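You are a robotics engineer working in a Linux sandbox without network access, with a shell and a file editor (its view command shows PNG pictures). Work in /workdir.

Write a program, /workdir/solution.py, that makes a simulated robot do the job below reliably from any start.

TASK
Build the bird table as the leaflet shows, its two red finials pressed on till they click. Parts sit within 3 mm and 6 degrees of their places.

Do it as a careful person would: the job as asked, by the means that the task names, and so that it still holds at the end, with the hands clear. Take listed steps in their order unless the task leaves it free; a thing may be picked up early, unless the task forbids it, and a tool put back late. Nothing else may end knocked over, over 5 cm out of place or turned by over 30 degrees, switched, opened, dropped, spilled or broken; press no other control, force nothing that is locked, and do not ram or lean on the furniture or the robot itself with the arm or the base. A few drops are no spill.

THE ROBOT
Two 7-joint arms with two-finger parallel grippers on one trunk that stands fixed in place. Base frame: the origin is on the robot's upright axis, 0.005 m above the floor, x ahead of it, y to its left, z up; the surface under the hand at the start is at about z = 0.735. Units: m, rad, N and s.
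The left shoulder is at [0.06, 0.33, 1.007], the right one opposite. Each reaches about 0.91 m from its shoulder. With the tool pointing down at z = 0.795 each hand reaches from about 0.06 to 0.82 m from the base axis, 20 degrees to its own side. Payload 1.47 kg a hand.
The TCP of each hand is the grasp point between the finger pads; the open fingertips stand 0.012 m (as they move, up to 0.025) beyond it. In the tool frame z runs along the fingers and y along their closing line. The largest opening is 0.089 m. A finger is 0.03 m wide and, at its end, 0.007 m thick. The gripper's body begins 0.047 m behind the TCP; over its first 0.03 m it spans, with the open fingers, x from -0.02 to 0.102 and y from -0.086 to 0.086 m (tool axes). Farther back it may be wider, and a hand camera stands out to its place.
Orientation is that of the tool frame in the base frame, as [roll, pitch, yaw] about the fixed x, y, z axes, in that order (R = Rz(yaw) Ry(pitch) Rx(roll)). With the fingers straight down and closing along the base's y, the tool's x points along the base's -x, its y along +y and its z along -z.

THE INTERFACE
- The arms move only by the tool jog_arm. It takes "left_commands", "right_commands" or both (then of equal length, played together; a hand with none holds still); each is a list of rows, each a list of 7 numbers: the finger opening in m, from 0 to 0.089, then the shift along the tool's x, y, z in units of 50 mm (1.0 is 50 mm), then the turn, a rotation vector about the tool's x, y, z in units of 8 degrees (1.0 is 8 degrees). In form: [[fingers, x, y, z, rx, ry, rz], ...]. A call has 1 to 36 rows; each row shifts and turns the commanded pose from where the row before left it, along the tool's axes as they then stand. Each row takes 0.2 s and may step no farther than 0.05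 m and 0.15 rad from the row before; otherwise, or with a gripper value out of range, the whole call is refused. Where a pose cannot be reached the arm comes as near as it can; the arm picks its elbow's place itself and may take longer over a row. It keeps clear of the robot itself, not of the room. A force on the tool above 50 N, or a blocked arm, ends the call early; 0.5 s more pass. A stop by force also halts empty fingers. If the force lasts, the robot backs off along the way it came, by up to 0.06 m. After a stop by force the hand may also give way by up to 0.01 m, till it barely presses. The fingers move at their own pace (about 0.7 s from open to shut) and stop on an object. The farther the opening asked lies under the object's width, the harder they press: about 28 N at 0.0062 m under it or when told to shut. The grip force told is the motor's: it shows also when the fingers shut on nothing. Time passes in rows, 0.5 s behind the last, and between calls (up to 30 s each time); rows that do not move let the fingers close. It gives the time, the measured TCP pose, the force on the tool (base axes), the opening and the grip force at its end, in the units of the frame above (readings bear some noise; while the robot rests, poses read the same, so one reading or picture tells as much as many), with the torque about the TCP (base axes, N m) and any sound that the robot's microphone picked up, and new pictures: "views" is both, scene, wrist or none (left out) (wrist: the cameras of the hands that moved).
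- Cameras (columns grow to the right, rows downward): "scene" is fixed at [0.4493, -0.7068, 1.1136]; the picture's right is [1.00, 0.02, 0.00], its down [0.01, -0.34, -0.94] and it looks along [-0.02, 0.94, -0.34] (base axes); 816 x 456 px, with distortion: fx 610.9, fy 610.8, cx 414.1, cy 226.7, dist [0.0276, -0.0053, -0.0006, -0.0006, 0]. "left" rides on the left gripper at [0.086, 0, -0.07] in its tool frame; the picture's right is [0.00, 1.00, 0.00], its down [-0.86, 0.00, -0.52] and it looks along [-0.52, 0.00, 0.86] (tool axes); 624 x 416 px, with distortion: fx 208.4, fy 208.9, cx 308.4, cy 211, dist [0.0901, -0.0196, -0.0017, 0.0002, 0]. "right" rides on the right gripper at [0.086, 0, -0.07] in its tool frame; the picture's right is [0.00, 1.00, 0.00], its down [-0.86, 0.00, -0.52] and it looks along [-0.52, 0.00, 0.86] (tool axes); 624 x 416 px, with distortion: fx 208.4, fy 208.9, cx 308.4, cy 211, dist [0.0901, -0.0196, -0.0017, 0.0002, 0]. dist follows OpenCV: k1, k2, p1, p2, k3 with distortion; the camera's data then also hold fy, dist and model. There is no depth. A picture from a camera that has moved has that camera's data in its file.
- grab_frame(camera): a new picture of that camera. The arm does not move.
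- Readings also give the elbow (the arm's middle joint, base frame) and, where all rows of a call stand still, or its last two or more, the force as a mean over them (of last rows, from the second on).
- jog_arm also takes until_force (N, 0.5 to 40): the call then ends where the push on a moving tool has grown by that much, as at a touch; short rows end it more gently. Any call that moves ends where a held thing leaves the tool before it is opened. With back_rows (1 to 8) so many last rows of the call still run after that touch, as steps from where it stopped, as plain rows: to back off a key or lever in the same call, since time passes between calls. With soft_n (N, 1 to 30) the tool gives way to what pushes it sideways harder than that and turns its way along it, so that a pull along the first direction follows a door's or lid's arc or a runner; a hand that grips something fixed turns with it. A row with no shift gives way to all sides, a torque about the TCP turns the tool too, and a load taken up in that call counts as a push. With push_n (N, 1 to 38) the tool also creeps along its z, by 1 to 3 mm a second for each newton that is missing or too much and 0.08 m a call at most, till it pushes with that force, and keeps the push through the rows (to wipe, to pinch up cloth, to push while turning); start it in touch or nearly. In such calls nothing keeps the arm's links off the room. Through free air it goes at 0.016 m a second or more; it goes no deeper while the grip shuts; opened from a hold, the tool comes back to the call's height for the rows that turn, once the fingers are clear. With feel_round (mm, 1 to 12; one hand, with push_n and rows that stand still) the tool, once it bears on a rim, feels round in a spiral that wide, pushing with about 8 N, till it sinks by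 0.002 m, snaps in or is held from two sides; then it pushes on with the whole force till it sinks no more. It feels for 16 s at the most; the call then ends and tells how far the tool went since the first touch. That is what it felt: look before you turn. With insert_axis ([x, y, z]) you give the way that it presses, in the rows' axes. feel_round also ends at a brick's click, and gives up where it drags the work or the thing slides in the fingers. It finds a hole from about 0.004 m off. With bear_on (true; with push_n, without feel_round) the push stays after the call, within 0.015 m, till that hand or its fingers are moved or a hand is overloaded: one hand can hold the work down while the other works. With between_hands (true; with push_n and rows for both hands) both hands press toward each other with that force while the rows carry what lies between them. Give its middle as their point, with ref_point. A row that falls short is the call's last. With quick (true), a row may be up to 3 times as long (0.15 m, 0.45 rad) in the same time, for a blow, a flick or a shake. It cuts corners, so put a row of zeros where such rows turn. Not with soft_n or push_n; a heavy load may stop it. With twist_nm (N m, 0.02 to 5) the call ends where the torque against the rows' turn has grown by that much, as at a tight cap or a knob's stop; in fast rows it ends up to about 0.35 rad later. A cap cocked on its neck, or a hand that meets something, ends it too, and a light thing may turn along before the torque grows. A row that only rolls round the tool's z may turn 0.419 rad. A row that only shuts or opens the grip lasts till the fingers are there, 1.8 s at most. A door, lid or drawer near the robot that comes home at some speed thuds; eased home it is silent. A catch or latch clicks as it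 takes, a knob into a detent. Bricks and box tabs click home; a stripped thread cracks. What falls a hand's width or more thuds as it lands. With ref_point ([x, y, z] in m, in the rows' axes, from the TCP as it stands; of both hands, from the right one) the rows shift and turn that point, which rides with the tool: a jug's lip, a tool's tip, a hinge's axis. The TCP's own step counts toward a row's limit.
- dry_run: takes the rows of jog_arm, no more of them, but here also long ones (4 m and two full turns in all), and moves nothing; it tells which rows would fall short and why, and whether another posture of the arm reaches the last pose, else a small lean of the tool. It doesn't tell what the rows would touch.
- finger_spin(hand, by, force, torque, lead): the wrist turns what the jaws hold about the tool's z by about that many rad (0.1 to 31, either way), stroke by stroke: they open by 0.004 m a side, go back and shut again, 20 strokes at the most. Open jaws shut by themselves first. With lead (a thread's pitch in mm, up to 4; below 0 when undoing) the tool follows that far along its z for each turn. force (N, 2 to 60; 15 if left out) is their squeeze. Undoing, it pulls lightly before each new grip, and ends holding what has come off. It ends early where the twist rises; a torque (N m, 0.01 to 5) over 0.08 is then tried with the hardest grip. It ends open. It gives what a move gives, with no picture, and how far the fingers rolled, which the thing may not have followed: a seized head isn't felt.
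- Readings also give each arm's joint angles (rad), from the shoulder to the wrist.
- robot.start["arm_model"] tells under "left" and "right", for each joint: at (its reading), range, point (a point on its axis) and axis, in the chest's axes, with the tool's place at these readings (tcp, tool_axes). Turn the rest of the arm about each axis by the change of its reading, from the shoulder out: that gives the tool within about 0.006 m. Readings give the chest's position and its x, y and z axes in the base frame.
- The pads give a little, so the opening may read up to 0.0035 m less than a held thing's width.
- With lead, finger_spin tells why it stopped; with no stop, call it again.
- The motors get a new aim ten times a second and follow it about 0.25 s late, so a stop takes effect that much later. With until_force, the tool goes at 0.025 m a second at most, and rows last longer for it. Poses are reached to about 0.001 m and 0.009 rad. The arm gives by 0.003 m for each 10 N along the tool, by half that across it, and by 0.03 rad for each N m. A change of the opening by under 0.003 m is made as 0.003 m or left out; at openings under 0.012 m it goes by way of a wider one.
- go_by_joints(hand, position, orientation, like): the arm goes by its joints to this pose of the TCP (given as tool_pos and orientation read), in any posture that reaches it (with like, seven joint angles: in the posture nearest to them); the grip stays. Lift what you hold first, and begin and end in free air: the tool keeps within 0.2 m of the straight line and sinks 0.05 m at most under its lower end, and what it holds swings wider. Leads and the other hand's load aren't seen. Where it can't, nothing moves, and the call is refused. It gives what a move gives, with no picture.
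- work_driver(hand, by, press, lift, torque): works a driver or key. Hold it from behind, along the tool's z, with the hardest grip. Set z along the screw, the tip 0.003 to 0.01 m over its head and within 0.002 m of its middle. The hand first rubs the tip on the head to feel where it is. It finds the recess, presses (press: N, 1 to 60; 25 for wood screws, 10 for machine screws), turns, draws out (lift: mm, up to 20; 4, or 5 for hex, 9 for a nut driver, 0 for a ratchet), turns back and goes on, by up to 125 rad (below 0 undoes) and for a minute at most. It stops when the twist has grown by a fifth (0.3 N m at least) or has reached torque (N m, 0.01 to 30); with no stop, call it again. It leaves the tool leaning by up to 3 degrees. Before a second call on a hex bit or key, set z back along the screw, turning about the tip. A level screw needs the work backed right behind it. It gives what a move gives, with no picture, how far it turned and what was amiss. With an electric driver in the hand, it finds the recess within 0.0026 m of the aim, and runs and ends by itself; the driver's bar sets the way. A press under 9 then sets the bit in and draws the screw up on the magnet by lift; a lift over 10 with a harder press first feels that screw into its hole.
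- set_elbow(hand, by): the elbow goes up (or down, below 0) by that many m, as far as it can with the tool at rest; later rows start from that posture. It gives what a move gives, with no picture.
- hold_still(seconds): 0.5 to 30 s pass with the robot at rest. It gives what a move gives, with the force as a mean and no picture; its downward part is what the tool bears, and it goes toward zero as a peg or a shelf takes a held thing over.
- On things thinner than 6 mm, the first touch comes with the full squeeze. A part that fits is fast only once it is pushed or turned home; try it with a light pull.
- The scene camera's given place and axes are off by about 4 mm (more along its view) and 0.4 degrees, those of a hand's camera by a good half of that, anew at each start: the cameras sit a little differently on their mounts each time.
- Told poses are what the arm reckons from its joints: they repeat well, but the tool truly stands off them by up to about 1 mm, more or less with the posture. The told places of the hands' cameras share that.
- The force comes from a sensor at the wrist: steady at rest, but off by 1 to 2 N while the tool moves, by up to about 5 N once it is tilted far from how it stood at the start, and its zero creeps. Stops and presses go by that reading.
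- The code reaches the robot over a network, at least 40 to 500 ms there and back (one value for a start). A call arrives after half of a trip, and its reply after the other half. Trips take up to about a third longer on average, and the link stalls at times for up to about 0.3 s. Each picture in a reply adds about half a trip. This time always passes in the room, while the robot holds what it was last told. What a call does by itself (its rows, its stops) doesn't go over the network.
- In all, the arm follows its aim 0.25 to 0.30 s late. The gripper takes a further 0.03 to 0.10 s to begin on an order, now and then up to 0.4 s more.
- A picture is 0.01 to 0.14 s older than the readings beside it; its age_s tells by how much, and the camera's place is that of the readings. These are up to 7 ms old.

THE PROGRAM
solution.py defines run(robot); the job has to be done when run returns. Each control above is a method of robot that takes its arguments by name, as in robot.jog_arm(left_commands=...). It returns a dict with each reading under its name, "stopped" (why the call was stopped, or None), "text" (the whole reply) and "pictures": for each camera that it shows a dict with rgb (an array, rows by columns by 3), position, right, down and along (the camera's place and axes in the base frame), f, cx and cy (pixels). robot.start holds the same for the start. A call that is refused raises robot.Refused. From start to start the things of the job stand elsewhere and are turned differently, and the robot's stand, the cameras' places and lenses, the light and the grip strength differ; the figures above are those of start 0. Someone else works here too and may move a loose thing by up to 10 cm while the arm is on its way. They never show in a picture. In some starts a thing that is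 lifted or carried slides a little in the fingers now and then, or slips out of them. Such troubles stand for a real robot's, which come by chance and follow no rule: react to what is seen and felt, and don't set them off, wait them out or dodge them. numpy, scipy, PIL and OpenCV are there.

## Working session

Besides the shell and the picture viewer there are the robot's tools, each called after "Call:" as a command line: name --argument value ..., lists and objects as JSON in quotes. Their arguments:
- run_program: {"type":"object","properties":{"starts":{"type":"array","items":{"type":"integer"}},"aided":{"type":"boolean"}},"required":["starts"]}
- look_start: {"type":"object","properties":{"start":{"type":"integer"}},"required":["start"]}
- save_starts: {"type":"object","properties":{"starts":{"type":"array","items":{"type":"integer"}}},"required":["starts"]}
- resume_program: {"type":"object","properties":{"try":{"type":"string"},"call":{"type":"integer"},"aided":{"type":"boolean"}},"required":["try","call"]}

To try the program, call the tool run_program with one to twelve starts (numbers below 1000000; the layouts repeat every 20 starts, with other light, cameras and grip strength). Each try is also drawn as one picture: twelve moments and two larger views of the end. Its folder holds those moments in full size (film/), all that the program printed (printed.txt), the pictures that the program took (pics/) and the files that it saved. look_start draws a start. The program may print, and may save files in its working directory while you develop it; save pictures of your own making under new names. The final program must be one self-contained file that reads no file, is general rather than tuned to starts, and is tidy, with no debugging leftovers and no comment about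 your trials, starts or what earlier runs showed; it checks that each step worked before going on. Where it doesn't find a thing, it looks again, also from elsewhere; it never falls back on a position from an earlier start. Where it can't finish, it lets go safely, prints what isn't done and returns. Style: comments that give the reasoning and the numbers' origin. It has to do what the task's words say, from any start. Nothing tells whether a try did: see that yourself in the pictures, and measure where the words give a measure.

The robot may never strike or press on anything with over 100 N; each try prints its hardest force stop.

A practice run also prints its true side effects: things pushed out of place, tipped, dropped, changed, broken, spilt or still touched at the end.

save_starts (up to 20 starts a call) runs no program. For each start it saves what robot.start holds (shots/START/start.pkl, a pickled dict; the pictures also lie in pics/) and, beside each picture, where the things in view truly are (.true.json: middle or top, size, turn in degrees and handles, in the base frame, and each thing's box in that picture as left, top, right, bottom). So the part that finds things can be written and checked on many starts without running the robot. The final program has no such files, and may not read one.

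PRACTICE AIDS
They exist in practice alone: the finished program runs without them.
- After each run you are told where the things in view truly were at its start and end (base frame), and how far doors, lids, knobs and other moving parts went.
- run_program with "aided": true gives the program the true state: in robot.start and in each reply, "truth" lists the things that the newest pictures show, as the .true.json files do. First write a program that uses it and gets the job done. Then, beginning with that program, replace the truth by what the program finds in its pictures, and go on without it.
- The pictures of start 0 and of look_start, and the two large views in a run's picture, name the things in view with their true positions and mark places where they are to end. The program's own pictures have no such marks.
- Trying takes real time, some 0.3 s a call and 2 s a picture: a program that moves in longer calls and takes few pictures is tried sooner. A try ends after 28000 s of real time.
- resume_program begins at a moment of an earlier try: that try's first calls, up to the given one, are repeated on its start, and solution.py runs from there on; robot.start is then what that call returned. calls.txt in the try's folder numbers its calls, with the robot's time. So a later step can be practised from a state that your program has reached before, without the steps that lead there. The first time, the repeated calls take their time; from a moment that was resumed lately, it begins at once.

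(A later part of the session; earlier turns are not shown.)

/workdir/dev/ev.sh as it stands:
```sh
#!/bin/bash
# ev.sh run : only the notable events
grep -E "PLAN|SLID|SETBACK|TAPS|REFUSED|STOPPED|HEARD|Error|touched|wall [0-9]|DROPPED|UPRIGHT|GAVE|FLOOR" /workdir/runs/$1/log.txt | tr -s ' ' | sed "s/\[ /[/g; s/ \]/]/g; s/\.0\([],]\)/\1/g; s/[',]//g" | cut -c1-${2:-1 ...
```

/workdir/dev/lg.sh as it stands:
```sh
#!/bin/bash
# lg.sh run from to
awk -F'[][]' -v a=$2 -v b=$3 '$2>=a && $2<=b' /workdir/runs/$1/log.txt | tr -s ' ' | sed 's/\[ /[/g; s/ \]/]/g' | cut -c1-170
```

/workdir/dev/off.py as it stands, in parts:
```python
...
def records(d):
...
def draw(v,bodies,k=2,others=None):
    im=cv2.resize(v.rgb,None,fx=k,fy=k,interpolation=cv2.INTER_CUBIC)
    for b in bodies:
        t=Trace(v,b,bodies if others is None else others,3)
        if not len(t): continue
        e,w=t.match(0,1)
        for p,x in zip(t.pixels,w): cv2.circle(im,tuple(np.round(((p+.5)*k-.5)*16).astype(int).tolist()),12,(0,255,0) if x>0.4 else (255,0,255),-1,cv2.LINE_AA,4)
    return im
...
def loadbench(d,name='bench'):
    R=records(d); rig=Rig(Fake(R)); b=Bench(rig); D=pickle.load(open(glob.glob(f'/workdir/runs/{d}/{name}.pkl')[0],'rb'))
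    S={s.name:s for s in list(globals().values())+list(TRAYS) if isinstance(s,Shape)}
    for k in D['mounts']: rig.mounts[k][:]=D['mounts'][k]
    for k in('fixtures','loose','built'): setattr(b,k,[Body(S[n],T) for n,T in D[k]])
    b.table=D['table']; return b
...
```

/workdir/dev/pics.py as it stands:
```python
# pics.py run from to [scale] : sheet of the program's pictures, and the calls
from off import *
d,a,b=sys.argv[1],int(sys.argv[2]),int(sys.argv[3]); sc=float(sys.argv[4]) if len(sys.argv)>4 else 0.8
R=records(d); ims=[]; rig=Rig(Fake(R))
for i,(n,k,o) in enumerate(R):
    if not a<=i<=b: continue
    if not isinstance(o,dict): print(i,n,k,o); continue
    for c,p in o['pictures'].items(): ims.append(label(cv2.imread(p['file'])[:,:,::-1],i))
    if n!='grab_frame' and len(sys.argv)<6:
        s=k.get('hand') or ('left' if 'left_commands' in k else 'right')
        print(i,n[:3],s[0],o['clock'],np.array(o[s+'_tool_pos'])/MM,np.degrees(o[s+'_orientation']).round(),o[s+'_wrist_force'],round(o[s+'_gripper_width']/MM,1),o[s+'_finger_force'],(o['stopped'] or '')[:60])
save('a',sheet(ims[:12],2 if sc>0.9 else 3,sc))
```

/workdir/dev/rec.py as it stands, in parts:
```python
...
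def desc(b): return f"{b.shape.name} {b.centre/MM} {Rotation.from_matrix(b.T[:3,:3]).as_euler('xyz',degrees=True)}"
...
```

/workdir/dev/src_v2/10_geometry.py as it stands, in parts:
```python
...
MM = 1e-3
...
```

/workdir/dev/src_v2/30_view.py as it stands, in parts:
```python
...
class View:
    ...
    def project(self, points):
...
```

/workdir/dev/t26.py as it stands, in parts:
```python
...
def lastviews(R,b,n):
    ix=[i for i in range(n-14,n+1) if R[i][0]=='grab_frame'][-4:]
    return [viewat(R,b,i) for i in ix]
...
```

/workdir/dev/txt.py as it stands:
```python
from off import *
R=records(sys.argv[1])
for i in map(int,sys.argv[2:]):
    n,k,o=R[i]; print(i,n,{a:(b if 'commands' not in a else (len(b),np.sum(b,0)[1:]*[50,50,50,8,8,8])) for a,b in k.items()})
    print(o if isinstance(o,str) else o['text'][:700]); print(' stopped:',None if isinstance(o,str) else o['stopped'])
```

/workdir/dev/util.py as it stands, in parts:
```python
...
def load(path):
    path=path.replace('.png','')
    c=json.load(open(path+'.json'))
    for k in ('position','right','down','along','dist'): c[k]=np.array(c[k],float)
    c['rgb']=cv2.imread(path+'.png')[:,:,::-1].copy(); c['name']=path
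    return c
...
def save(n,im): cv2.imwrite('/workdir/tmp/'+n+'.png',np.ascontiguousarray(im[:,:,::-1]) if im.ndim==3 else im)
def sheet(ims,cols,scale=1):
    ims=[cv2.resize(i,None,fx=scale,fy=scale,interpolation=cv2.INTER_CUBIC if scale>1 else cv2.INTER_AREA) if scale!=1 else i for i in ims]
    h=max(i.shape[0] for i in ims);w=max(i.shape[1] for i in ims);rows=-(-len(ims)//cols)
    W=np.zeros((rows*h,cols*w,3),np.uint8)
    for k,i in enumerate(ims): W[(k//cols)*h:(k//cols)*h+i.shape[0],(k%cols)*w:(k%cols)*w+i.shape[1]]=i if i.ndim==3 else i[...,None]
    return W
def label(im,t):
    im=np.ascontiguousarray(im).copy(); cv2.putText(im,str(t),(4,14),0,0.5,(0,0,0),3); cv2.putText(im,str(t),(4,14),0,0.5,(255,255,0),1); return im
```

Call:
run_program --starts '[100,101,102,103,104,105,106,107,108,109,110,111]'

```text
start 100: the program ran to its end; ended at 1446 s after 732 calls; force stops 0; side effects: none; picture: runs/030_start100/film.png
truly, at the start (base frame, m): bird table floor middle [0.481, 0.227, 0.744], turned -39.0 degrees; long rim slat middle [0.353, -0.03, 0.761], turned -81.0 degrees; short rim slat middle [0.375, -0.166, 0.761], turned -81.0 degrees; long rim slat middle [0.396, -0.024, 0.761], turned -81.0 degrees; short rim slat middle [0.446, -0.126, 0.761], turned -169.0 degrees; blue seed dish middle [0.502, -0.183, 0.76], turned 20.0 degrees; apple peg middle [0.564, -0.192, 0.783], turned -81.0 degrees; turned post middle [0.34, 0.386, 0.812], turned -73.0 degrees; turned post middle [0.407, 0.406, 0.812], turned -73.0 degrees; turned post middle [0.474, 0.426, 0.812], turned -73.0 degrees; turned post middle [0.541, 0.447, 0.812], turned -73.0 degrees; wall plate beam middle [0.543, -0.033, 0.754], turned -81.0 degrees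; bird table gable middle [0.442, -0.026, 0.768], turned 9.0 degrees; green roof panel middle [0.302, 0.541, 0.756], turned -73.0 degrees; wall plate beam middle [0.592, -0.025, 0.754], turned -81.0 degrees; bird table gable middle [0.491, -0.019, 0.768], turned 9.0 degrees
truly, at the end (base frame, m): bird table floor middle [0.483, 0.226, 0.744], turned -39.0 degrees; long rim slat middle [0.443, 0.176, 0.76], turned -38.0 degrees; short rim slat middle [0.414, 0.281, 0.76], turned 51.0 degrees; long rim slat middle [0.523, 0.276, 0.76], turned -38.0 degrees; short rim slat middle [0.553, 0.171, 0.76], turned -129.0 degrees; blue seed dish middle [0.46, 0.244, 0.761], turned -154.0 degrees; apple peg middle [0.513, 0.203, 0.776], turned 66.0 degrees; turned post middle [0.386, 0.233, 0.804], turned -135.0 degrees; turned post middle [0.455, 0.319, 0.804], turned -20.0 degrees; turned post middle [0.511, 0.133, 0.804], turned -72.0 degrees; turned post middle [0.58, 0.219, 0.804], turned 44.0 degrees; wall plate beam middle [0.449, 0.183, 0.851], turned -39.0 degrees; bird table gable middle [0.546, 0.176, 0.881], turned -39.0 degrees; green roof panel middle [0.449, 0.184, 0.889], turned -39.0 degrees; wall plate beam middle [0.518, 0.269, 0.851], turned -39.0 degrees; bird table gable middle [0.421, 0.276, 0.881], turned 141.0 degrees
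Looking again: the wall plate slipped out of the fingers.
Looking again: the left arm fell short.
Looking again: the left arm fell short.
Looking again: the finial slipped out of the fingers.
The bird table is built, and both finials have clicked.

start 101: the program ran to its end; ended at 2161 s after 1043 calls; force stops 1, the hardest at 50 N; side effects: none; picture: runs/030_start101/film.png
truly, at the start (base frame, m): bird table floor middle [0.489, 0.17, 0.757], turned 120.0 degrees; long rim slat middle [0.398, -0.089, 0.774], turned -77.0 degrees; short rim slat middle [0.43, -0.222, 0.774], turned -77.0 degrees; long rim slat middle [0.44, -0.079, 0.774], turned -77.0 degrees; short rim slat middle [0.472, -0.212, 0.774], turned -77.0 degrees; blue seed dish middle [0.547, -0.235, 0.772], turned -77.0 degrees; apple peg middle [0.621, -0.233, 0.796], turned -77.0 degrees; turned post middle [0.351, 0.3, 0.825], turned -75.0 degrees; turned post middle [0.419, 0.318, 0.825], turned -75.0 degrees; turned post middle [0.486, 0.336, 0.825], turned -75.0 degrees; turned post middle [0.554, 0.355, 0.825], turned -75.0 degrees; wall plate beam middle [0.588, -0.077, 0.767], turned -77.0 degrees; bird table gable middle [0.486, -0.078, 0.781], turned 13.0 degrees; green roof panel middle [0.289, 0.527, 0.769], turned -83.0 degrees; wall plate beam middle [0.646, -0.078, 0.767], turned 98.0 degrees; bird table gable middle [0.535, -0.067, 0.781], turned 13.0 degrees
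truly, at the end (base frame, m): bird table floor middle [0.49, 0.167, 0.757], turned 120.0 degrees; long rim slat middle [0.545, 0.2, 0.773], turned -60.0 degrees; short rim slat middle [0.534, 0.09, 0.773], turned -150.0 degrees; long rim slat middle [0.434, 0.135, 0.773], turned -60.0 degrees; short rim slat middle [0.445, 0.244, 0.773], turned 30.0 degrees; blue seed dish middle [0.505, 0.142, 0.773], turned -19.0 degrees; apple peg middle [0.471, 0.201, 0.789], turned 24.0 degrees; turned post middle [0.402, 0.209, 0.817], turned 19.0 degrees; turned post middle [0.482, 0.071, 0.817], turned -97.0 degrees; turned post middle [0.498, 0.264, 0.817], turned -95.0 degrees; turned post middle [0.578, 0.126, 0.817], turned 71.0 degrees; wall plate beam middle [0.538, 0.195, 0.864], turned -60.0 degrees; bird table gable middle [0.45, 0.237, 0.894], turned -60.0 degrees; green roof panel middle [0.443, 0.14, 0.901], turned -60.0 degrees; wall plate beam middle [0.442, 0.14, 0.864], turned 120.0 degrees; bird table gable middle [0.53, 0.099, 0.894], turned -60.0 degrees
Looking again: the short slat slipped out of the fingers.
Looking again: the long slat slipped out of the fingers.
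Looking again: the fingers missed the long slat.
Looking again: the long slat slipped out of the fingers.
Looking again: the long slat has been moved.
Looking again: the long slat has been moved.
Looking again: the apple peg slipped out of the fingers.
Looking again: the seed dish slipped out of the fingers.
Looking again: the post slipped out of the fingers.
Looking again: the post slipped out of the fingers.
Looking again: the post slipped out of the fingers.
Looking again: the roof panel slipped out of the fingers.
The bird table is built, and both finials have clicked.

start 102: the program ran to its end; ended at 1595 s after 748 calls; force stops 0; side effects: none; picture: runs/030_start102/film.png
truly, at the start (base frame, m): bird table floor middle [0.54, 0.213, 0.741], turned -84.0 degrees; long rim slat middle [0.366, 0.003, 0.758], turned -89.0 degrees; short rim slat middle [0.367, -0.134, 0.758], turned -89.0 degrees; long rim slat middle [0.409, 0.004, 0.758], turned -89.0 degrees; short rim slat middle [0.41, -0.133, 0.758], turned -89.0 degrees; blue seed dish middle [0.479, -0.173, 0.756], turned -89.0 degrees; apple peg middle [0.551, -0.187, 0.779], turned -89.0 degrees; turned post middle [0.41, 0.376, 0.809], turned -91.0 degrees; turned post middle [0.48, 0.375, 0.809], turned -91.0 degrees; turned post middle [0.55, 0.375, 0.809], turned -91.0 degrees; turned post middle [0.62, 0.374, 0.809], turned -91.0 degrees; wall plate beam middle [0.553, -0.027, 0.751], turned -89.0 degrees; bird table gable middle [0.454, -0.006, 0.765], turned 1.0 degrees; green roof panel middle [0.42, 0.536, 0.753], turned -91.0 degrees; wall plate beam middle [0.603, -0.026, 0.751], turned -89.0 degrees; bird table gable middle [0.504, -0.005, 0.765],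 turned 1.0 degrees
truly, at the end (base frame, m): bird table floor middle [0.541, 0.213, 0.741], turned -84.0 degrees; long rim slat middle [0.478, 0.206, 0.757], turned -84.0 degrees; short rim slat middle [0.531, 0.301, 0.757], turned 6.0 degrees; long rim slat middle [0.605, 0.22, 0.757], turned 96.0 degrees; short rim slat middle [0.551, 0.125, 0.757], turned -173.0 degrees; blue seed dish middle [0.538, 0.242, 0.757], turned -29.0 degrees; apple peg middle [0.546, 0.175, 0.772], turned -38.0 degrees; turned post middle [0.605, 0.139, 0.801], turned -81.0 degrees; turned post middle [0.478, 0.286, 0.801], turned 138.0 degrees; turned post middle [0.496, 0.127, 0.801], turned -48.0 degrees; turned post middle [0.587, 0.299, 0.801], turned -41.0 degrees; wall plate beam middle [0.596, 0.219, 0.848], turned 96.0 degrees; bird table gable middle [0.55, 0.134, 0.877], turned 96.0 degrees; green roof panel middle [0.392, 0.552, 0.753], turned -144.0 degrees; wall plate beam middle [0.487, 0.206, 0.848], turned -83.0 degrees; bird table gable middle [0.532, 0.292, 0.877], turned -83.0 degrees
Looking again: the short slat slipped out of the fingers.
Looking again: the post slipped out of the fingers.
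Looking again: the gable slipped out of the fingers.
Looking again: the ridge beam slipped out of the fingers.
Looking again: the roof panel slipped out of the fingers.
Looking again: the roof panel has been moved.
Looking again: the fingers met something by the roof panel.
Looking again: the fingers met something by the roof panel.
Looking again: the roof panel has been moved.
Looking again: the roof panel has been moved.
Looking again: the fingers met something by the roof panel.
Looking again: the fingers met something by the roof panel.
Looking again: the roof panel has been moved.
Looking again: the roof panel has been moved.
Looking again: the fingers met something by the roof panel.
Stopped, as the roof panel could not be brought into its place. Not done: 1 x roof panel, 1 x ridge cap, 2 x finial

start 103: the program ran to its end; ended at 4485 s after 1614 calls; force stops 0; side effects: none; picture: runs/030_start103/film.png
truly, at the start (base frame, m): bird table floor middle [0.549, 0.126, 0.739], turned -171.0 degrees; long rim slat middle [0.332, -0.085, 0.756], turned -95.0 degrees; short rim slat middle [0.32, -0.221, 0.756], turned -95.0 degrees; long rim slat middle [0.375, -0.089, 0.756], turned -95.0 degrees; short rim slat middle [0.363, -0.225, 0.756], turned -95.0 degrees; blue seed dish middle [0.427, -0.271, 0.755], turned -95.0 degrees; apple peg middle [0.497, -0.293, 0.778], turned -95.0 degrees; turned post middle [0.401, 0.327, 0.807], turned -91.0 degrees; turned post middle [0.471, 0.326, 0.807], turned -91.0 degrees; turned post middle [0.541, 0.325, 0.807], turned -91.0 degrees; turned post middle [0.611, 0.324, 0.807], turned -91.0 degrees; wall plate beam middle [0.516, -0.134, 0.749], turned -95.0 degrees; bird table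 gable middle [0.416, -0.051, 0.763], turned -178.0 degrees; green roof panel middle [0.411, 0.487, 0.751], turned -91.0 degrees; wall plate beam middle [0.565, -0.138, 0.749], turned -95.0 degrees; bird table gable middle [0.469, -0.107, 0.763], turned -5.0 degrees
truly, at the end (base frame, m): bird table floor middle [0.55, 0.126, 0.739], turned -172.0 degrees; long rim slat middle [0.541, 0.189, 0.755], turned 8.0 degrees; short rim slat middle [0.462, 0.113, 0.755], turned 98.0 degrees; long rim slat middle [0.56, 0.063, 0.755], turned 8.0 degrees; short rim slat middle [0.638, 0.139, 0.755], turned -82.0 degrees; blue seed dish middle [0.58, 0.13, 0.756], turned -17.0 degrees; apple peg middle [0.513, 0.121, 0.771], turned 109.0 degrees; turned post middle [0.622, 0.192, 0.799], turned 10.0 degrees; turned post middle [0.638, 0.083, 0.799], turned 7.0 degrees; turned post middle [0.463, 0.169, 0.799], turned 9.0 degrees; turned post middle [0.479, 0.06, 0.799], turned -26.0 degrees; wall plate beam middle [0.558, 0.071, 0.846], turned 8.0 degrees; bird table gable middle [0.472, 0.115, 0.876], turned 8.0 degrees; green roof panel middle [0.411, 0.487, 0.751], turned -91.0 degrees; wall plate beam middle [0.542, 0.18, 0.846], turned -172.0 degrees; bird table gable middle [0.63, 0.137, 0.876], turned -172.0 degrees
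Looking again: the gable slipped out of the fingers.
Looking again: the gable slipped out of the fingers.
Looking again: the gable slipped out of the fingers.
Looking again: the ridge beam slipped out of the fingers.
Looking again: the ridge beam slipped out of the fingers.
Looking again: the ridge beam slipped out of the fingers.
Looking again: the ridge beam has been moved.
Looking again: no way was found to bring the ridge beam to its place.
Looking again: no way was found to bring the ridge beam to its place.
Looking again: no way was found to bring the ridge beam to its place.
Looking again: no way was found to bring the ridge beam to its place.
Looking again: no way was found to bring the ridge beam to its place.
Looking again: the ridge beam slipped out of the fingers.
Stopped, as the ridge beam could not be brought into its place. Not done: 1 x ridge beam, 2 x roof panel, 1 x ridge cap, 2 x finial

start 104: the program ran to its end; ended at 3823 s after 1178 calls; force stops 0; side effects: bird spike on the floor; picture: runs/030_start104/film.png
truly, at the start (base frame, m): bird table floor middle [0.639, 0.059, 0.754], turned 143.0 degrees; long rim slat middle [0.424, -0.128, 0.771], turned -104.0 degrees; short rim slat middle [0.391, -0.261, 0.771], turned -104.0 degrees; long rim slat middle [0.466, -0.138, 0.771], turned -104.0 degrees; short rim slat middle [0.483, -0.26, 0.771], turned -38.0 degrees; blue seed dish middle [0.49, -0.326, 0.769], turned -104.0 degrees; apple peg middle [0.556, -0.358, 0.792], turned -104.0 degrees; turned post middle [0.557, 0.275, 0.822], turned -102.0 degrees; turned post middle [0.626, 0.261, 0.822], turned -102.0 degrees; turned post middle [0.694, 0.247, 0.822], turned -102.0 degrees; turned post middle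 [0.763, 0.233, 0.822], turned -102.0 degrees; wall plate beam middle [0.598, -0.203, 0.764], turned -104.0 degrees; bird table gable middle [0.509, -0.128, 0.777], turned 160.0 degrees; green roof panel middle [0.597, 0.431, 0.766], turned -102.0 degrees; wall plate beam middle [0.647, -0.215, 0.764], turned -104.0 degrees; bird table gable middle [0.556, -0.17, 0.777], turned -14.0 degrees
truly, at the end (base frame, m): bird table floor middle [0.64, 0.06, 0.754], turned 143.0 degrees; long rim slat middle [0.679, 0.111, 0.77], turned 144.0 degrees; short rim slat middle [0.569, 0.113, 0.77], turned 53.0 degrees; long rim slat middle [0.602, 0.008, 0.77], turned 143.0 degrees; short rim slat middle [0.712, 0.007, 0.77], turned -127.0 degrees; blue seed dish middle [0.484, -0.247, 0.769], turned -103.0 degrees; apple peg middle [0.476, 1.035, 0.012], turned 24.0 degrees; turned post middle [0.557, 0.275, 0.822], turned -102.0 degrees; turned post middle [0.626, 0.261, 0.822], turned -102.0 degrees; turned post middle [0.694, 0.247, 0.822], turned -102.0 degrees; turned post middle [0.763, 0.233, 0.822], turned -102.0 degrees; wall plate beam middle [0.598, -0.203, 0.764], turned -104.0 degrees; bird table gable middle [0.509, -0.128, 0.777], turned 160.0 degrees; green roof panel middle [0.597, 0.431, 0.766], turned -102.0 degrees; wall plate beam middle [0.647, -0.215, 0.764], turned -104.0 degrees; bird table gable middle [0.556, -0.17, 0.777], turned -14.0 degrees
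Looking again: the long slat slipped out of the fingers.
Looking again: the long slat slipped out of the fingers.
Looking again: the apple peg slipped out of the fingers.
Looking again: the apple peg met something over its place.
Looking again: the apple peg has been moved.
Looking again: no way was found to bring the apple peg to its place.
Looking again: no way was found to bring the apple peg to its place.
Looking again: no way was found to bring the apple peg to its place.
Looking again: the fingers missed the apple peg.
Looking again: no way was found to bring the apple peg to its place.
Looking again: no way was found to bring the apple peg to its place.
Looking again: the apple peg has been moved.
Looking again: the left arm fell short.
Stopped, as the apple peg could not be brought into its place. Not done: 1 x apple peg, 1 x seed dish, 4 x post, 2 x wall plate, 2 x gable, 1 x ridge beam, 2 x roof panel, 1 x ridge cap, 2 x finial
The left hand stays where it is: the left arm fell short.

start 105: the program ran to its end; ended at 1516 s after 791 calls; force stops 0; side effects: none; picture: runs/030_start105/film.png
truly, at the start (base frame, m): bird table floor middle [0.624, 0.32, 0.754], turned -9.0 degrees; long rim slat middle [0.459, 0.064, 0.771], turned -81.0 degrees; short rim slat middle [0.481, -0.071, 0.771], turned -81.0 degrees; long rim slat middle [0.501, 0.071, 0.771], turned -81.0 degrees; short rim slat middle [0.524, -0.064, 0.771], turned -81.0 degrees; blue seed dish middle [0.597, -0.074, 0.769], turned -139.0 degrees; apple peg middle [0.671, -0.095, 0.793], turned -81.0 degrees; turned post middle [0.438, 0.487, 0.822], turned -74.0 degrees; turned post middle [0.506, 0.507, 0.822], turned -74.0 degrees; turned post middle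 [0.573, 0.527, 0.822], turned -74.0 degrees; turned post middle [0.64, 0.547, 0.822], turned -74.0 degrees; wall plate beam middle [0.649, 0.063, 0.764], turned -81.0 degrees; bird table gable middle [0.547, 0.069, 0.778], turned 9.0 degrees; green roof panel middle [0.401, 0.643, 0.766], turned -74.0 degrees; wall plate beam middle [0.698, 0.072, 0.764], turned -81.0 degrees; bird table gable middle [0.578, 0.123, 0.778], turned 2.0 degrees
truly, at the end (base frame, m): bird table floor middle [0.626, 0.319, 0.754], turned -9.0 degrees; long rim slat middle [0.636, 0.382, 0.77], turned -9.0 degrees; short rim slat middle [0.538, 0.332, 0.77], turned 82.0 degrees; long rim slat middle [0.617, 0.255, 0.77], turned 172.0 degrees; short rim slat middle [0.714, 0.305, 0.77], turned -99.0 degrees; blue seed dish middle [0.597, 0.323, 0.77], turned -73.0 degrees; apple peg middle [0.664, 0.313, 0.786], turned -4.0 degrees; turned post middle [0.697, 0.252, 0.814], turned -61.0 degrees; turned post middle [0.555, 0.385, 0.814], turned -83.0 degrees; turned post middle [0.539, 0.276, 0.814], turned -40.0 degrees; turned post middle [0.713, 0.361, 0.814], turned 27.0 degrees; wall plate beam middle [0.618, 0.264, 0.861], turned -9.0 degrees; bird table gable middle [0.547, 0.33, 0.89], turned 171.0 degrees; green roof panel middle [0.619, 0.264, 0.898], turned -9.0 degrees; wall plate beam middle [0.634, 0.373, 0.861], turned 171.0 degrees; bird table gable middle [0.705, 0.306, 0.89], turned -9.0 degrees
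Looking again: the long slat slipped out of the fingers.
Looking again: the long slat slipped out of the fingers.
Looking again: the fingers missed the long slat.
Looking again: no way was found to bring the long slat to its place.
Looking again: the post slipped out of the fingers.
Looking again: the wall plate has been moved.
Looking again: the ridge cap slipped out of the fingers.
Looking again: the left arm fell short.
The bird table is built, and both finials have clicked.

start 106: the program ran to its end; ended at 2345 s after 1093 calls; force stops 0; side effects: none; picture: runs/030_start106/film.png
truly, at the start (base frame, m): bird table floor middle [0.555, 0.181, 0.755], turned 21.0 degrees; long rim slat middle [0.342, -0.052, 0.772], turned -86.0 degrees; short rim slat middle [0.461, -0.154, 0.772], turned 23.0 degrees; long rim slat middle [0.385, -0.049, 0.772], turned -86.0 degrees; short rim slat middle [0.394, -0.185, 0.772], turned -86.0 degrees; blue seed dish middle [0.465, -0.22, 0.77], turned -86.0 degrees; apple peg middle [0.538, -0.23, 0.793], turned -86.0 degrees; turned post middle [0.334, 0.383, 0.823], turned -92.0 degrees; turned post middle [0.404, 0.381, 0.823], turned -92.0 degrees; turned post middle [0.474, 0.379, 0.823], turned -92.0 degrees; turned post middle [0.544, 0.377, 0.823], turned -92.0 degrees; wall plate beam middle [0.53, -0.07, 0.765], turned -86.0 degrees; bird table gable middle [0.43, -0.056, 0.778], turned 4.0 degrees; green roof panel middle [0.347, 0.543, 0.767], turned -92.0 degrees; wall plate beam middle [0.58, -0.067, 0.765], turned -86.0 degrees; bird table gable middle [0.48, -0.052, 0.778], turned 4.0 degrees
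truly, at the end (base frame, m): bird table floor middle [0.556, 0.182, 0.755], turned 20.0 degrees; long rim slat middle [0.534, 0.242, 0.771], turned 20.0 degrees; short rim slat middle [0.473, 0.152, 0.771], turned -70.0 degrees; long rim slat middle [0.578, 0.122, 0.771], turned 20.0 degrees; blue seed dish middle [0.528, 0.171, 0.771], turned 54.0 degrees; apple peg middle [0.592, 0.195, 0.786], turned -67.0 degrees; turned post middle [0.462, 0.206, 0.815], turned -175.0 degrees; turned post middle [0.65, 0.158, 0.815], turned -81.0 degrees; turned post middle [0.612, 0.261, 0.815], turned -37.0 degrees; turned post middle [0.5, 0.103, 0.815], turned -13.0 degrees; wall plate beam middle [0.574, 0.131, 0.861], turned 20.0 degrees; bird table gable middle [0.481, 0.155, 0.891], turned -160.0 degrees; green roof panel middle [0.443, 0.416, 0.779], turned -125.0 degrees; wall plate beam middle [0.537, 0.234, 0.861], turned -160.0 degrees; bird table gable middle [0.631, 0.21, 0.891], turned -160.0 degrees; green roof panel middle [0.575, 0.131, 0.899], turned 20.0 degrees
Looking again: the wall plate slipped out of the fingers.
Looking again: the wall plate slipped out of the fingers.
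Looking again: the wall plate slipped out of the fingers.
Looking again: the ridge beam slipped out of the fingers.
Looking again: the gable slipped out of the fingers.
Looking again: the gable slipped out of the fingers.
Looking again: the gable slipped out of the fingers.
Looking again: the gable slipped out of the fingers.
Looking again: the gable slipped out of the fingers.
Looking again: the gable slipped out of the fingers.
Looking again: no way was found to bring the ridge beam to its place.
Looking again: no way was found to bring the ridge beam to its place.
Looking again: the ridge beam slipped out of the fingers.
Looking again: the roof panel slipped out of the fingers.
Looking again: the roof panel slipped out of the fingers.
Looking again: the roof panel slipped out of the fingers.
Looking again: no way was found to bring the roof panel to its place.
Looking again: no way was found to bring the roof panel to its place.
Looking again: no way was found to bring the roof panel to its place.
Looking again: no way was found to bring the roof panel to its place.
Looking again: no way was found to bring the roof panel to its place.
Looking again: no way was found to bring the roof panel to its place.
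Looking again: no way was found to bring the roof panel to its place.
Looking again: no way was found to bring the roof panel to its place.
Looking again: no way was found to bring the roof panel to its place.
Stopped, as the roof panel could not be brought into its place. Not done: 1 x roof panel, 1 x ridge cap, 2 x finial

start 107: the simulator could not run this start; take another

start 108: the program ran to its end; ended at 739 s after 347 calls; force stops 0; side effects: none; picture: runs/030_start108/film.png
truly, at the start (base frame, m): bird table floor middle [0.655, 0.054, 0.742], turned 19.0 degrees; long rim slat middle [0.373, -0.114, 0.759], turned -104.0 degrees; short rim slat middle [0.341, -0.247, 0.759], turned -104.0 degrees; long rim slat middle [0.415, -0.124, 0.759], turned -104.0 degrees; short rim slat middle [0.383, -0.257, 0.759], turned -104.0 degrees; blue seed dish middle [0.44, -0.312, 0.757], turned -104.0 degrees; apple peg middle [0.506, -0.343, 0.78], turned -104.0 degrees; turned post middle [0.527, 0.268, 0.81], turned -100.0 degrees; turned post middle [0.596, 0.255, 0.81], turned -100.0 degrees; turned post middle [0.664, 0.242, 0.81], turned -100.0 degrees; turned post middle [0.733, 0.23, 0.81], turned -100.0 degrees; wall plate beam middle [0.547, -0.188, 0.752], turned -104.0 degrees; bird table gable middle [0.454, -0.163, 0.765], turned -23.0 degrees; green roof panel middle [0.564, 0.424, 0.754], turned -100.0 degrees; wall plate beam middle [0.596, -0.2, 0.752], turned -104.0 degrees; bird table gable middle [0.505, -0.155, 0.765], turned -14.0 degrees
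truly, at the end (base frame, m): bird table floor middle [0.655, 0.054, 0.742], turned 19.0 degrees; long rim slat middle [0.549, -0.063, 0.742], turned 167.0 degrees; short rim slat middle [0.57, 0.026, 0.758], turned 109.0 degrees; long rim slat middle [0.391, -0.145, 0.752], turned -104.0 degrees; short rim slat middle [0.739, 0.083, 0.758], turned -71.0 degrees; blue seed dish middle [0.44, -0.312, 0.757], turned -103.0 degrees; apple peg middle [0.506, -0.343, 0.78], turned -103.0 degrees; turned post middle [0.527, 0.268, 0.81], turned -100.0 degrees; turned post middle [0.596, 0.255, 0.81], turned -100.0 degrees; turned post middle [0.664, 0.242, 0.81], turned -100.0 degrees; turned post middle [0.733, 0.23, 0.81], turned -100.0 degrees; wall plate beam middle [0.57, 0.18, 0.741], turned 180.0 degrees; bird table gable middle [0.454, -0.163, 0.765], turned -23.0 degrees; green roof panel middle [0.564, 0.424, 0.754], turned -100.0 degrees; wall plate beam middle [0.479, 0.061, 0.741], turned 60.0 degrees; bird table gable middle [0.505, -0.156, 0.765], turned -14.0 degrees
Looking again: the long slat slipped out of the fingers.
Looking again: the fingers missed the long slat.
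Looking again: the fingers missed the long slat.
Looking again: the long slat slipped out of the fingers.
Looking again: no way was found to bring the long slat to its place.
Looking again: no way was found to bring the long slat to its place.
Looking again: no way was found to bring the long slat to its place.
Looking again: the fingers missed the long slat.
Looking again: the fingers missed the long slat.
Stopped, as the long slat could not be brought into its place. Not done: 2 x long slat, 1 x apple peg, 1 x seed dish, 4 x post, 2 x wall plate, 2 x gable, 1 x ridge beam, 2 x roof panel, 1 x ridge cap, 2 x finial

start 109: the program ran to its end; ended at 2029 s after 905 calls; force stops 0; side effects: none; picture: runs/030_start109/film.png
truly, at the start (base frame, m): bird table floor middle [0.616, 0.059, 0.75], turned 30.0 degrees; long rim slat middle [0.424, -0.169, 0.767], turned -90.0 degrees; short rim slat middle [0.425, -0.306, 0.767], turned -90.0 degrees; long rim slat middle [0.467, -0.169, 0.767], turned -90.0 degrees; short rim slat middle [0.468, -0.306, 0.767], turned -90.0 degrees; blue seed dish middle [0.523, -0.349, 0.765], turned -2.0 degrees; apple peg middle [0.608, -0.36, 0.789], turned -90.0 degrees; turned post middle [0.456, 0.222, 0.818], turned -86.0 degrees; turned post middle [0.526, 0.227, 0.818], turned -86.0 degrees; turned post middle [0.596, 0.232, 0.818], turned -86.0 degrees; turned post middle [0.666, 0.236, 0.818], turned -86.0 degrees; wall plate beam middle [0.611, -0.2, 0.76], turned -90.0 degrees; bird table gable middle [0.512, -0.179, 0.774], turned 0.0 degrees; green roof panel middle [0.453, 0.383, 0.762], turned -86.0 degrees; wall plate beam middle [0.661, -0.2, 0.76], turned -90.0 degrees; bird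 table gable middle [0.555, -0.206, 0.774], turned 10.0 degrees
truly, at the end (base frame, m): bird table floor middle [0.615, 0.06, 0.75], turned 30.0 degrees; long rim slat middle [0.583, 0.115, 0.766], turned -150.0 degrees; short rim slat middle [0.692, 0.104, 0.766], turned -60.0 degrees; long rim slat middle [0.647, 0.005, 0.766], turned 30.0 degrees; short rim slat middle [0.538, 0.015, 0.766], turned 120.0 degrees; blue seed dish middle [0.589, 0.045, 0.766], turned -128.0 degrees; apple peg middle [0.648, 0.079, 0.782], turned 130.0 degrees; turned post middle [0.518, 0.068, 0.81], turned -6.0 degrees; turned post middle [0.712, 0.052, 0.81], turned 27.0 degrees; turned post middle [0.573, -0.028, 0.81], turned -86.0 degrees; turned post middle [0.657, 0.148, 0.81], turned -70.0 degrees; wall plate beam middle [0.642, 0.012, 0.857], turned 30.0 degrees; bird table gable middle [0.546, 0.02, 0.887], turned 30.0 degrees; green roof panel middle [0.643, 0.012, 0.894], turned 30.0 degrees; wall plate beam middle [0.587, 0.108, 0.857], turned 30.0 degrees; bird table gable middle [0.684, 0.1, 0.887], turned 30.0 degrees
Looking again: the gable slipped out of the fingers.
Looking again: the ridge beam slipped out of the fingers.
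Looking again: the roof panel slipped out of the fingers.
Looking again: the finial slipped out of the fingers.
Looking again: the finial slipped out of the fingers.
Looking again: the finial slipped out of the fingers.
Looking again: no way was found to bring the finial to its place.
Looking again: no way was found to bring the finial to its place.
Looking again: no way was found to bring the finial to its place.
Looking again: no way was found to bring the finial to its place.
Looking again: no way was found to bring the finial to its place.
Looking again: no way was found to bring the finial to its place.
Looking again: no way was found to bring the finial to its place.
Stopped, as the finial could not be brought into its place. Not done: 1 x finial

start 110: the program ran to its end; ended at 2439 s after 1096 calls; force stops 1, the hardest at 170 N; side effects: none; picture: runs/030_start110/film.png
truly, at the start (base frame, m): bird table floor middle [0.657, 0.235, 0.74], turned -172.0 degrees; long rim slat middle [0.449, -0.03, 0.757], turned -83.0 degrees; short rim slat middle [0.465, -0.166, 0.757], turned -83.0 degrees; long rim slat middle [0.491, -0.025, 0.757], turned -83.0 degrees; short rim slat middle [0.508, -0.161, 0.757], turned -83.0 degrees; blue seed dish middle [0.591, -0.213, 0.756], turned -62.0 degrees; apple peg middle [0.653, -0.199, 0.779], turned -83.0 degrees; turned post middle [0.447, 0.36, 0.808], turned -84.0 degrees; turned post middle [0.517, 0.368, 0.808], turned -84.0 degrees; turned post middle [0.587, 0.375, 0.808], turned -84.0 degrees; turned post middle [0.656, 0.382, 0.808], turned -84.0 degrees; wall plate beam middle [0.638, -0.04, 0.75], turned -83.0 degrees; bird table gable middle [0.537, -0.03, 0.764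], turned 7.0 degrees; green roof panel middle [0.439, 0.52, 0.752], turned -84.0 degrees; wall plate beam middle [0.688, -0.034, 0.75], turned -83.0 degrees; bird table gable middle [0.587, -0.024, 0.764], turned 7.0 degrees
truly, at the end (base frame, m): bird table floor middle [0.657, 0.235, 0.74], turned -172.0 degrees; long rim slat middle [0.648, 0.298, 0.756], turned 8.0 degrees; short rim slat middle [0.569, 0.222, 0.756], turned 98.0 degrees; long rim slat middle [0.666, 0.171, 0.756], turned 8.0 degrees; short rim slat middle [0.745, 0.247, 0.756], turned -82.0 degrees; blue seed dish middle [0.687, 0.239, 0.757], turned -13.0 degrees; apple peg middle [0.62, 0.229, 0.772], turned -19.0 degrees; turned post middle [0.57, 0.278, 0.8], turned -58.0 degrees; turned post middle [0.744, 0.192, 0.8], turned 27.0 degrees; turned post middle [0.728, 0.301, 0.8], turned -102.0 degrees; turned post middle [0.586, 0.169, 0.8], turned 13.0 degrees; wall plate beam middle [0.665, 0.181, 0.847], turned -172.0 degrees; bird table gable middle [0.736, 0.247, 0.877], turned 9.0 degrees; green roof panel middle [0.666, 0.181, 0.885], turned 8.0 degrees; wall plate beam middle [0.649, 0.289, 0.847], turned -172.0 degrees; bird table gable middle [0.578, 0.223, 0.877], turned -172.0 degrees
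Looking again: the apple peg slipped out of the fingers.
Looking again: the apple peg slipped out of the fingers.
Looking again: the seed dish slipped out of the fingers.
Looking again: the post slipped out of the fingers.
Looking again: the post slipped out of the fingers.
Looking again: the post has been moved.
Looking again: the post does not go in.
Looking again: the post slipped out of the fingers.
Looking again: the post has been moved.
Looking again: the roof panel slipped out of the fingers.
Looking again: no way was found to bring the roof panel to its place.
Looking again: no way was found to bring the roof panel to its place.
Looking again: no way was found to bring the roof panel to its place.
Looking again: no way was found to bring the roof panel to its place.
Looking again: no way was found to bring the roof panel to its place.
Looking again: no way was found to bring the roof panel to its place.
Looking again: no way was found to bring the roof panel to its place.
Looking again: no way was found to bring the roof panel to its place.
Looking again: no way was found to bring the roof panel to its place.
Looking again: no way was found to bring the roof panel to its place.
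Stopped, as the roof panel could not be brought into its place. Not done: 1 x roof panel, 1 x ridge cap, 2 x finial

start 111: the program ran to its end; ended at 459 s after 206 calls; force stops 0; side effects: none; picture: runs/030_start111/film.png
truly, at the start (base frame, m): bird table floor middle [0.599, 0.115, 0.758], turned 85.0 degrees; long rim slat middle [0.423, -0.127, 0.775], turned -86.0 degrees; short rim slat middle [0.433, -0.263, 0.775], turned -86.0 degrees; long rim slat middle [0.466, -0.123, 0.775], turned -86.0 degrees; short rim slat middle [0.476, -0.26, 0.775], turned -86.0 degrees; blue seed dish middle [0.547, -0.295, 0.774], turned -86.0 degrees; apple peg middle [0.62, -0.304, 0.797], turned -86.0 degrees; turned post middle [0.413, 0.281, 0.826], turned -83.0 degrees; turned post middle [0.483, 0.289, 0.826], turned -83.0 degrees; turned post middle [0.552, 0.298, 0.826], turned -83.0 degrees; turned post middle [0.622, 0.307, 0.826], turned -83.0 degrees; wall plate beam middle [0.612, -0.145, 0.768], turned -86.0 degrees; bird table gable middle [0.512, -0.13, 0.782], turned 4.0 degrees; green roof panel middle [0.401, 0.44, 0.77], turned -83.0 degrees; wall plate beam middle [0.662, -0.141, 0.768], turned -86.0 degrees; bird table gable middle [0.561, -0.126, 0.782], turned 4.0 degrees
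truly, at the end (base frame, m): bird table floor middle [0.599, 0.115, 0.758], turned 85.0 degrees; long rim slat middle [0.423, -0.127, 0.775], turned -86.0 degrees; short rim slat middle [0.607, 0.203, 0.774], turned -5.0 degrees; long rim slat middle [0.466, -0.123, 0.775], turned -86.0 degrees; short rim slat middle [0.575, -0.02, 0.759], turned -171.0 degrees; blue seed dish middle [0.547, -0.295, 0.774], turned -86.0 degrees; apple peg middle [0.62, -0.304, 0.797], turned -86.0 degrees; turned post middle [0.413, 0.281, 0.826], turned -83.0 degrees; turned post middle [0.483, 0.289, 0.826], turned -83.0 degrees; turned post middle [0.552, 0.298, 0.826], turned -83.0 degrees; turned post middle [0.622, 0.307, 0.826], turned -83.0 degrees; wall plate beam middle [0.612, -0.145, 0.768], turned -86.0 degrees; bird table gable middle [0.512, -0.13, 0.782], turned 4.0 degrees; green roof panel middle [0.401, 0.44, 0.77], turned -83.0 degrees; wall plate beam middle [0.662, -0.141, 0.768], turned -86.0 degrees; bird table gable middle [0.42, 0.089, 0.771], turned 0.0 degrees
Looking again: the short slat slipped out of the fingers.
Looking again: no way was found to bring the short slat to its place.
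Looking again: no way was found to bring the short slat to its place.
Looking again: no way was found to bring the short slat to its place.
Looking again: no way was found to bring the short slat to its place.
Looking again: no way was found to bring the short slat to its place.
Looking again: no way was found to bring the short slat to its place.
Looking again: no way was found to bring the short slat to its place.
Looking again: no way was found to bring the short slat to its place.
Looking again: no way was found to bring the short slat to its place.
Stopped, as the short slat could not be brought into its place. Not done: 1 x short slat, 2 x long slat, 1 x apple peg, 1 x seed dish, 4 x post, 2 x wall plate, 2 x gable, 1 x ridge beam, 2 x roof panel, 1 x ridge cap, 2 x finial
```

```bash
cd /workdir/dev; grep -H "STOPPED" ../runs/030_*/log.txt | grep -v "held thing" | cut -c13-230; tail -qn1 ../runs/030_*/log.txt | cut -c1-80
```

```text
start101/log.txt:[197] STOPPED stopped in row 1 (right hand): the force on the tool passed its limit at 50 N (the readings are from after the stop); the commanded pose is now the measured one
start110/log.txt:[392] STOPPED stopped in row 1 (left hand): the force on the tool passed its limit at 170 N (the readings are from after the stop); the commanded pose is now the measured one
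[732] wall 2627 in calls 1819 cpu 219
[1043] wall 3776 in calls 2120 cpu 498
[748] wall 2965 in calls 1471 cpu 451
[1614] wall 10050 in calls 3330 cpu 3372
[1178] wall 9441 in calls 2696 cpu 3141
[791] wall 2680 in calls 1672 cpu 293
[1093] wall 4727 in calls 2114 cpu 844
[1571] found 1 0.24 post [ 331.84 -287.78  738.76] [88.63 83.57  9.59] 0.24
[347] wall 1324 in calls 594 cpu 213
[905] wall 8291 in calls 1920 cpu 3111
[1096] wall 6322 in calls 2039 cpu 1676
[206] wall 1002 in calls 389 cpu 160
```

```bash
cd /workdir/dev; ./lg.sh 030_start110 368 405; python pics.py 030_start110 384 396 0.8; python txt.py 030_start110 392 | head -1; echo; ./lg.sh 030_start101 183 204; python pics.py 030_start101 192 200 0.8;  python txt.py 030_start101 197 | head -1
```

```text
[369] in hand 0.67 [0.28 0.02 0.01 0. 0.09 0.] loose 0.68 [0.25 0.02 0.16 0.01 0.25 0.] 
[369] floor [-0.28 0.18 -0.16 0.01 0.01 0.] 0.68 3.7
[371] in hand 0.66 [0.03 0.13 0. 0. 0.01 0.] loose 0.66 [-0.09 0.13 0.08 0. 0.07 0.] 
[371] floor [0.35 -0.08 0.1 -0. 0.02 0.02] 0.67 3.7
[371] mates 1 [-0.34 0.03 -0.07 -0.05 -0. -0.03]
[373] down 3.0 [0.12 0.45 0.37] [0.1 -1. 1.6]
[373] TAPS post 1 0.4
[379] floor [0.15 0.14 -0.07 -0.01 0.01 -0.04] 0.64 8.0
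[379] built [[0.4, 0.7, 0.7, 0.8, 0.8, 0.6, 0.9], [0.6, 1.4, 0.4, 1.3, 0.7, 1.9, 1.6]]
[379] SITS post [0.58 0.24 0.17 0.23 0.4 0.49 0.5] 1.9 0.5 [-0.14 0.1 0.22]
[379] PLAN post True 0.4 ('left', [0, 0], [-0.0, 0.0, 93.0])
[384] confirm 0.63 [-0.55 -0.47 0.01] rival 0.6 1
[387] confirm 0.65 [-0.3 -0.32 0.85] rival 0.67 0
[388] gripped -0.2 [0.44 0.2 -0.66 -0.08 0.06 0.15] [0.1 -0.8 1.1]
[390] in hand 0.65 [0.24 0.02 0. -0.15 0.14 -0.] loose 0.67 [-0.35 0.01 0.72 -0.17 0.61 -0.] 
[391] DROPPED post [447.6 361.2 887.8]
[392] STOPPED stopped in row 1 (left hand): the force on the tool passed its limit at 170 N (the readings are from after the stop); the commanded pose is now the measured
[395] SETBACK the post slipped out of the fingers
[404] floor [0.22 -0.64 0.16 -0.05 -0.09 0.05] 0.69 17.5
[404] review 0.09 3.4 roof panel [560.35 533.68 752.12] [-0.05 0.09 -84.12]
[404] review 0.11 3.3 roof panel [438.53 521.14 752.07] [0.01 0.1 -84.06]
[404] review 0.14 1.9 ridge cap [654.52 606.41 753.1] [0.09 -2.72 85.54]
[404] review 0.12 2.4 post [589.1 376.33 807.18] [0.08 -0.05 -0.]
[404] SITS post [0.08 0.05 -0. 0.01 0.03 0.01 0.02] 2.2 2.4 [0.49 -1.53 0.72]
[404] SITS post [0.15 0.09 0.09 0.08 0.08 0.1 0.07] 2.0 1.2 [0.92 0.34 -0.63]
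[404] SITS post [0.2 0.11 0.08 0.13 0.11 0.11 0.11] 3.1 4.8 [-2.2 -0.58 1.52]
[404] SITS post [0.73 0.33 0.49 0.42 0.64 0.63 0.66] 1.6 1.6 [-0.63 0.38 0.72]
[404] found 1 0.71 roof panel [549.53 505.63 751.78] [0.07 0.21 -78.08] 0.71
[404] found 1 0.59 roof panel [430.22 480.94 751.69] [-0.36 0.23 -76.95] 0.59
[404] found 1 0.36 ridge cap [516.92 342.37 733.11] [100.83 -4.13 5.64] 0.19
[404] found 1 0.13 ridge cap [581.58 496.22 764.27] [91.29 0.23 108.98] 0.13
[404] found 1 0.45 post [589.59 368.95 807.96] [-0. -0.01 0.] 0.45
[404] found 1 0.16 post [344.42 320.17 732.87] [83.2 83.52 179.66] 0.16
[404] found 1 0.16 post [344.4 324.67 743.99] [142.44 79.59 -121.22] 0.16
385 jog l 858.3 [448.1 361.  895.3] [-180.    0. -140.] [-0.1, -0.7, 1.3] 29.6 0.1 
386 jog l 861.3 [448.1 361.  850.3] [-180.    0. -140.] [0.1, -0.5, 1.3] 29.6 0.1 
388 jog l 863.2 [448.3 361.  850.6] [-180.    0. -140.] [0.1, -0.8, 1.1] 19.8 24.0 
389 jog l 864.5 [448.2 361.1 880.7] [-180.    0. -140.] [-0.1, -0.6, 0.7] 19.8 23.5 
391 jog l 866.1 [447.6 361.2 887.8] [-180.    0. -140.] [0.1, -0.6, 0.7] 19.8 24.2 
392 jog l 867.4 [449.  362.4 888.9] [ 180.    0. -141.] [-0.3, -1.1, -0.4] 28.5 0.1 stopped in row 1 (left hand): the force on the tool passed i
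393 hol r 868.5 [ 330.2 -550.2 1070.3] [180.   0. -90.] [-0.6, -0.1, -0.3] 88.9 0.1 
394 jog l 869.5 [448.5 362.5 888.9] [ 180.    0. -140.] [0.3, -0.8, 0.8] 12.5 0.2 
395 hol r 871.6 [ 330.2 -550.2 1070.3] [180.   0. -90.] [-0.6, -0.4, -0.2] 88.9 0.0 
396 go_ l 877.3 [371.4 270.6 923.2] [180. -35.  50.] [0.0, -0.8, 1.0] 12.5 0.1 
392 jog_arm {'left_commands': (1, array([0., 0., 0., 0., 0., 0.]))}

[183] put down [0.94 -0.83 -0.13]
[185] PLAN long slat True 7.5 ('right', [0, 44], [-56.0, 24.0, 15.0]) ('left', [45, 0], [-0.0, 0.0, 37.0])
[193] confirm 0.61 [-1.09 0.3 -0.03] rival 0.72 7
[196] confirm 0.66 [-1.03 3.47 -2.59] rival 0.8 2
[197] STOPPED stopped in row 1 (right hand): the force on the tool passed its limit at 50 N (the readings are from after the stop); the commanded pose is now the measured
[197] gripped -8.4 [-2.96 1.14 3.42 -0.3 -0.33 -0.7] [-0.6 -0.2 0.8]
[199] SETBACK the fingers missed the long slat
192 jog r 394.4 [447.3 -16.1 846.4] [-179.   -0.  -77.] [-0.6, -0.4, 0.5] 39.9 0.0 
194 jog r 395.8 [446.3 -16.  836. ] [-179.   -0.  -77.] [-0.5, -0.6, 0.4] 39.9 0.1 
195 jog r 398.9 [447.9 -16.1 791.1] [-179.   -0.  -77.] [-0.5, -0.1, 0.6] 39.9 0.0 
197 jog r 400.9 [447.5 -15.4 791.9] [-179.   -0.  -77.] [-0.6, -0.2, 0.8] 21.5 0.1 stopped in row 1 (right hand): the force on the tool passed 
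198 jog r 402.0 [447.4 -15.5 791.9] [-179.   -0.  -77.] [-0.5, -0.5, 0.4] 39.6 0.0 
199 jog r 403.3 [448.3 -16.2 847.2] [-179.   -0.  -77.] [-0.4, -0.3, 0.2] 39.6 0.1 
200 go_ r 405.3 [332.1 -47.2 940. ] [180. -35.  15.] [-0.1, 0.3, 0.8] 39.6 0.1 
197 jog_arm {'right_commands': (1, array([0., 0., 0., 0., 0., 0.]))}
```

```bash
cd /workdir/dev; cat > top.py <<'E'
# top.py run:dump:shapename ... : last review views round the loose part, with outlines
from t26 import *
ims=[]
for a in sys.argv[1:]:
    d,name,sh=a.split(':'); b=loadbench(d,name); R=records(d); n=pickle.load(open(f'/workdir/runs/{d}/{name}.pkl','rb'))['n']
    parts=[x for x in b.loose if x.shape.name.endswith(sh)]
    print(a,n,'table',round(b.table/MM),[desc(p) for p in parts])
    V=lastviews(R,b,n)
    for v in V:
        if parts:
            u,w=np.rint(v.project(parts[-1].centre)).astype(int); im=cv2.copyMakeBorder(draw(v,parts[-1:],2,b.bodies),200,200,200,200,0)
            u,w=np.clip(u,0,623),np.clip(w,0,415); im=im[2*w:2*w+400,2*u:2*u+400]
        else: im=cv2.resize(v.rgb,(400,400))
        ims.append(label(im,f'{d[-3:]} {v.n}'))
    ims+=[np.zeros((400,400,3),np.uint8)]*(4-len(V))
save('a',sheet(ims,4))
E
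./ev.sh 030_start111 | head -20; python top.py 030_start111:stuck:"short slat" 030_start108:stuck:"long slat" 030_start106:stuck:panel
```

```text
[31] PLAN short slat True 1.1 (left [14 14] [-4 0 41])
[45] DROPPED short slat [600.4 -4.8 905.2]
[46] HEARD thud
[49] SETBACK the short slat slipped out of the fingers
[60] PLAN short slat True 1.1 (left [15 15] [4 0 41])
[80] TAPS short slat 1 -0.7
[87] PLAN short slat False 0.4 (left [0 0] [-0 0 35])
[105] PLAN short slat False 6.7 (left [0 0] [-0 29 18])
[123] PLAN short slat False 7.2 (left [0 0] [0 29 19])
[141] SETBACK no way was found to bring the short slat to its place
[149] SETBACK no way was found to bring the short slat to its place
[157] SETBACK no way was found to bring the short slat to its place
[165] SETBACK no way was found to bring the short slat to its place
[173] SETBACK no way was found to bring the short slat to its place
[181] SETBACK no way was found to bring the short slat to its place
[189] SETBACK no way was found to bring the short slat to its place
[197] SETBACK no way was found to bring the short slat to its place
[205] SETBACK no way was found to bring the short slat to its place
[206] wall 1002 in calls 389 cpu 160
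030_start111:stuck:short slat 205 table 749 ['short slat [576.08 -18.91 754.84] [79.9  -1.11  9.8 ]']
030_start108:stuck:long slat 345 table 733 ['long slat [550.05 -64.09 742.51] [115.15  -0.11 166.54]', 'long slat [671.85  -6.58 763.16] [   4.05    0.98 -161.07]']
030_start106:stuck:panel 1092 table 745 ['roof panel [443.36 415.03 766.89] [-176.86   -5.13 -125.32]']
```

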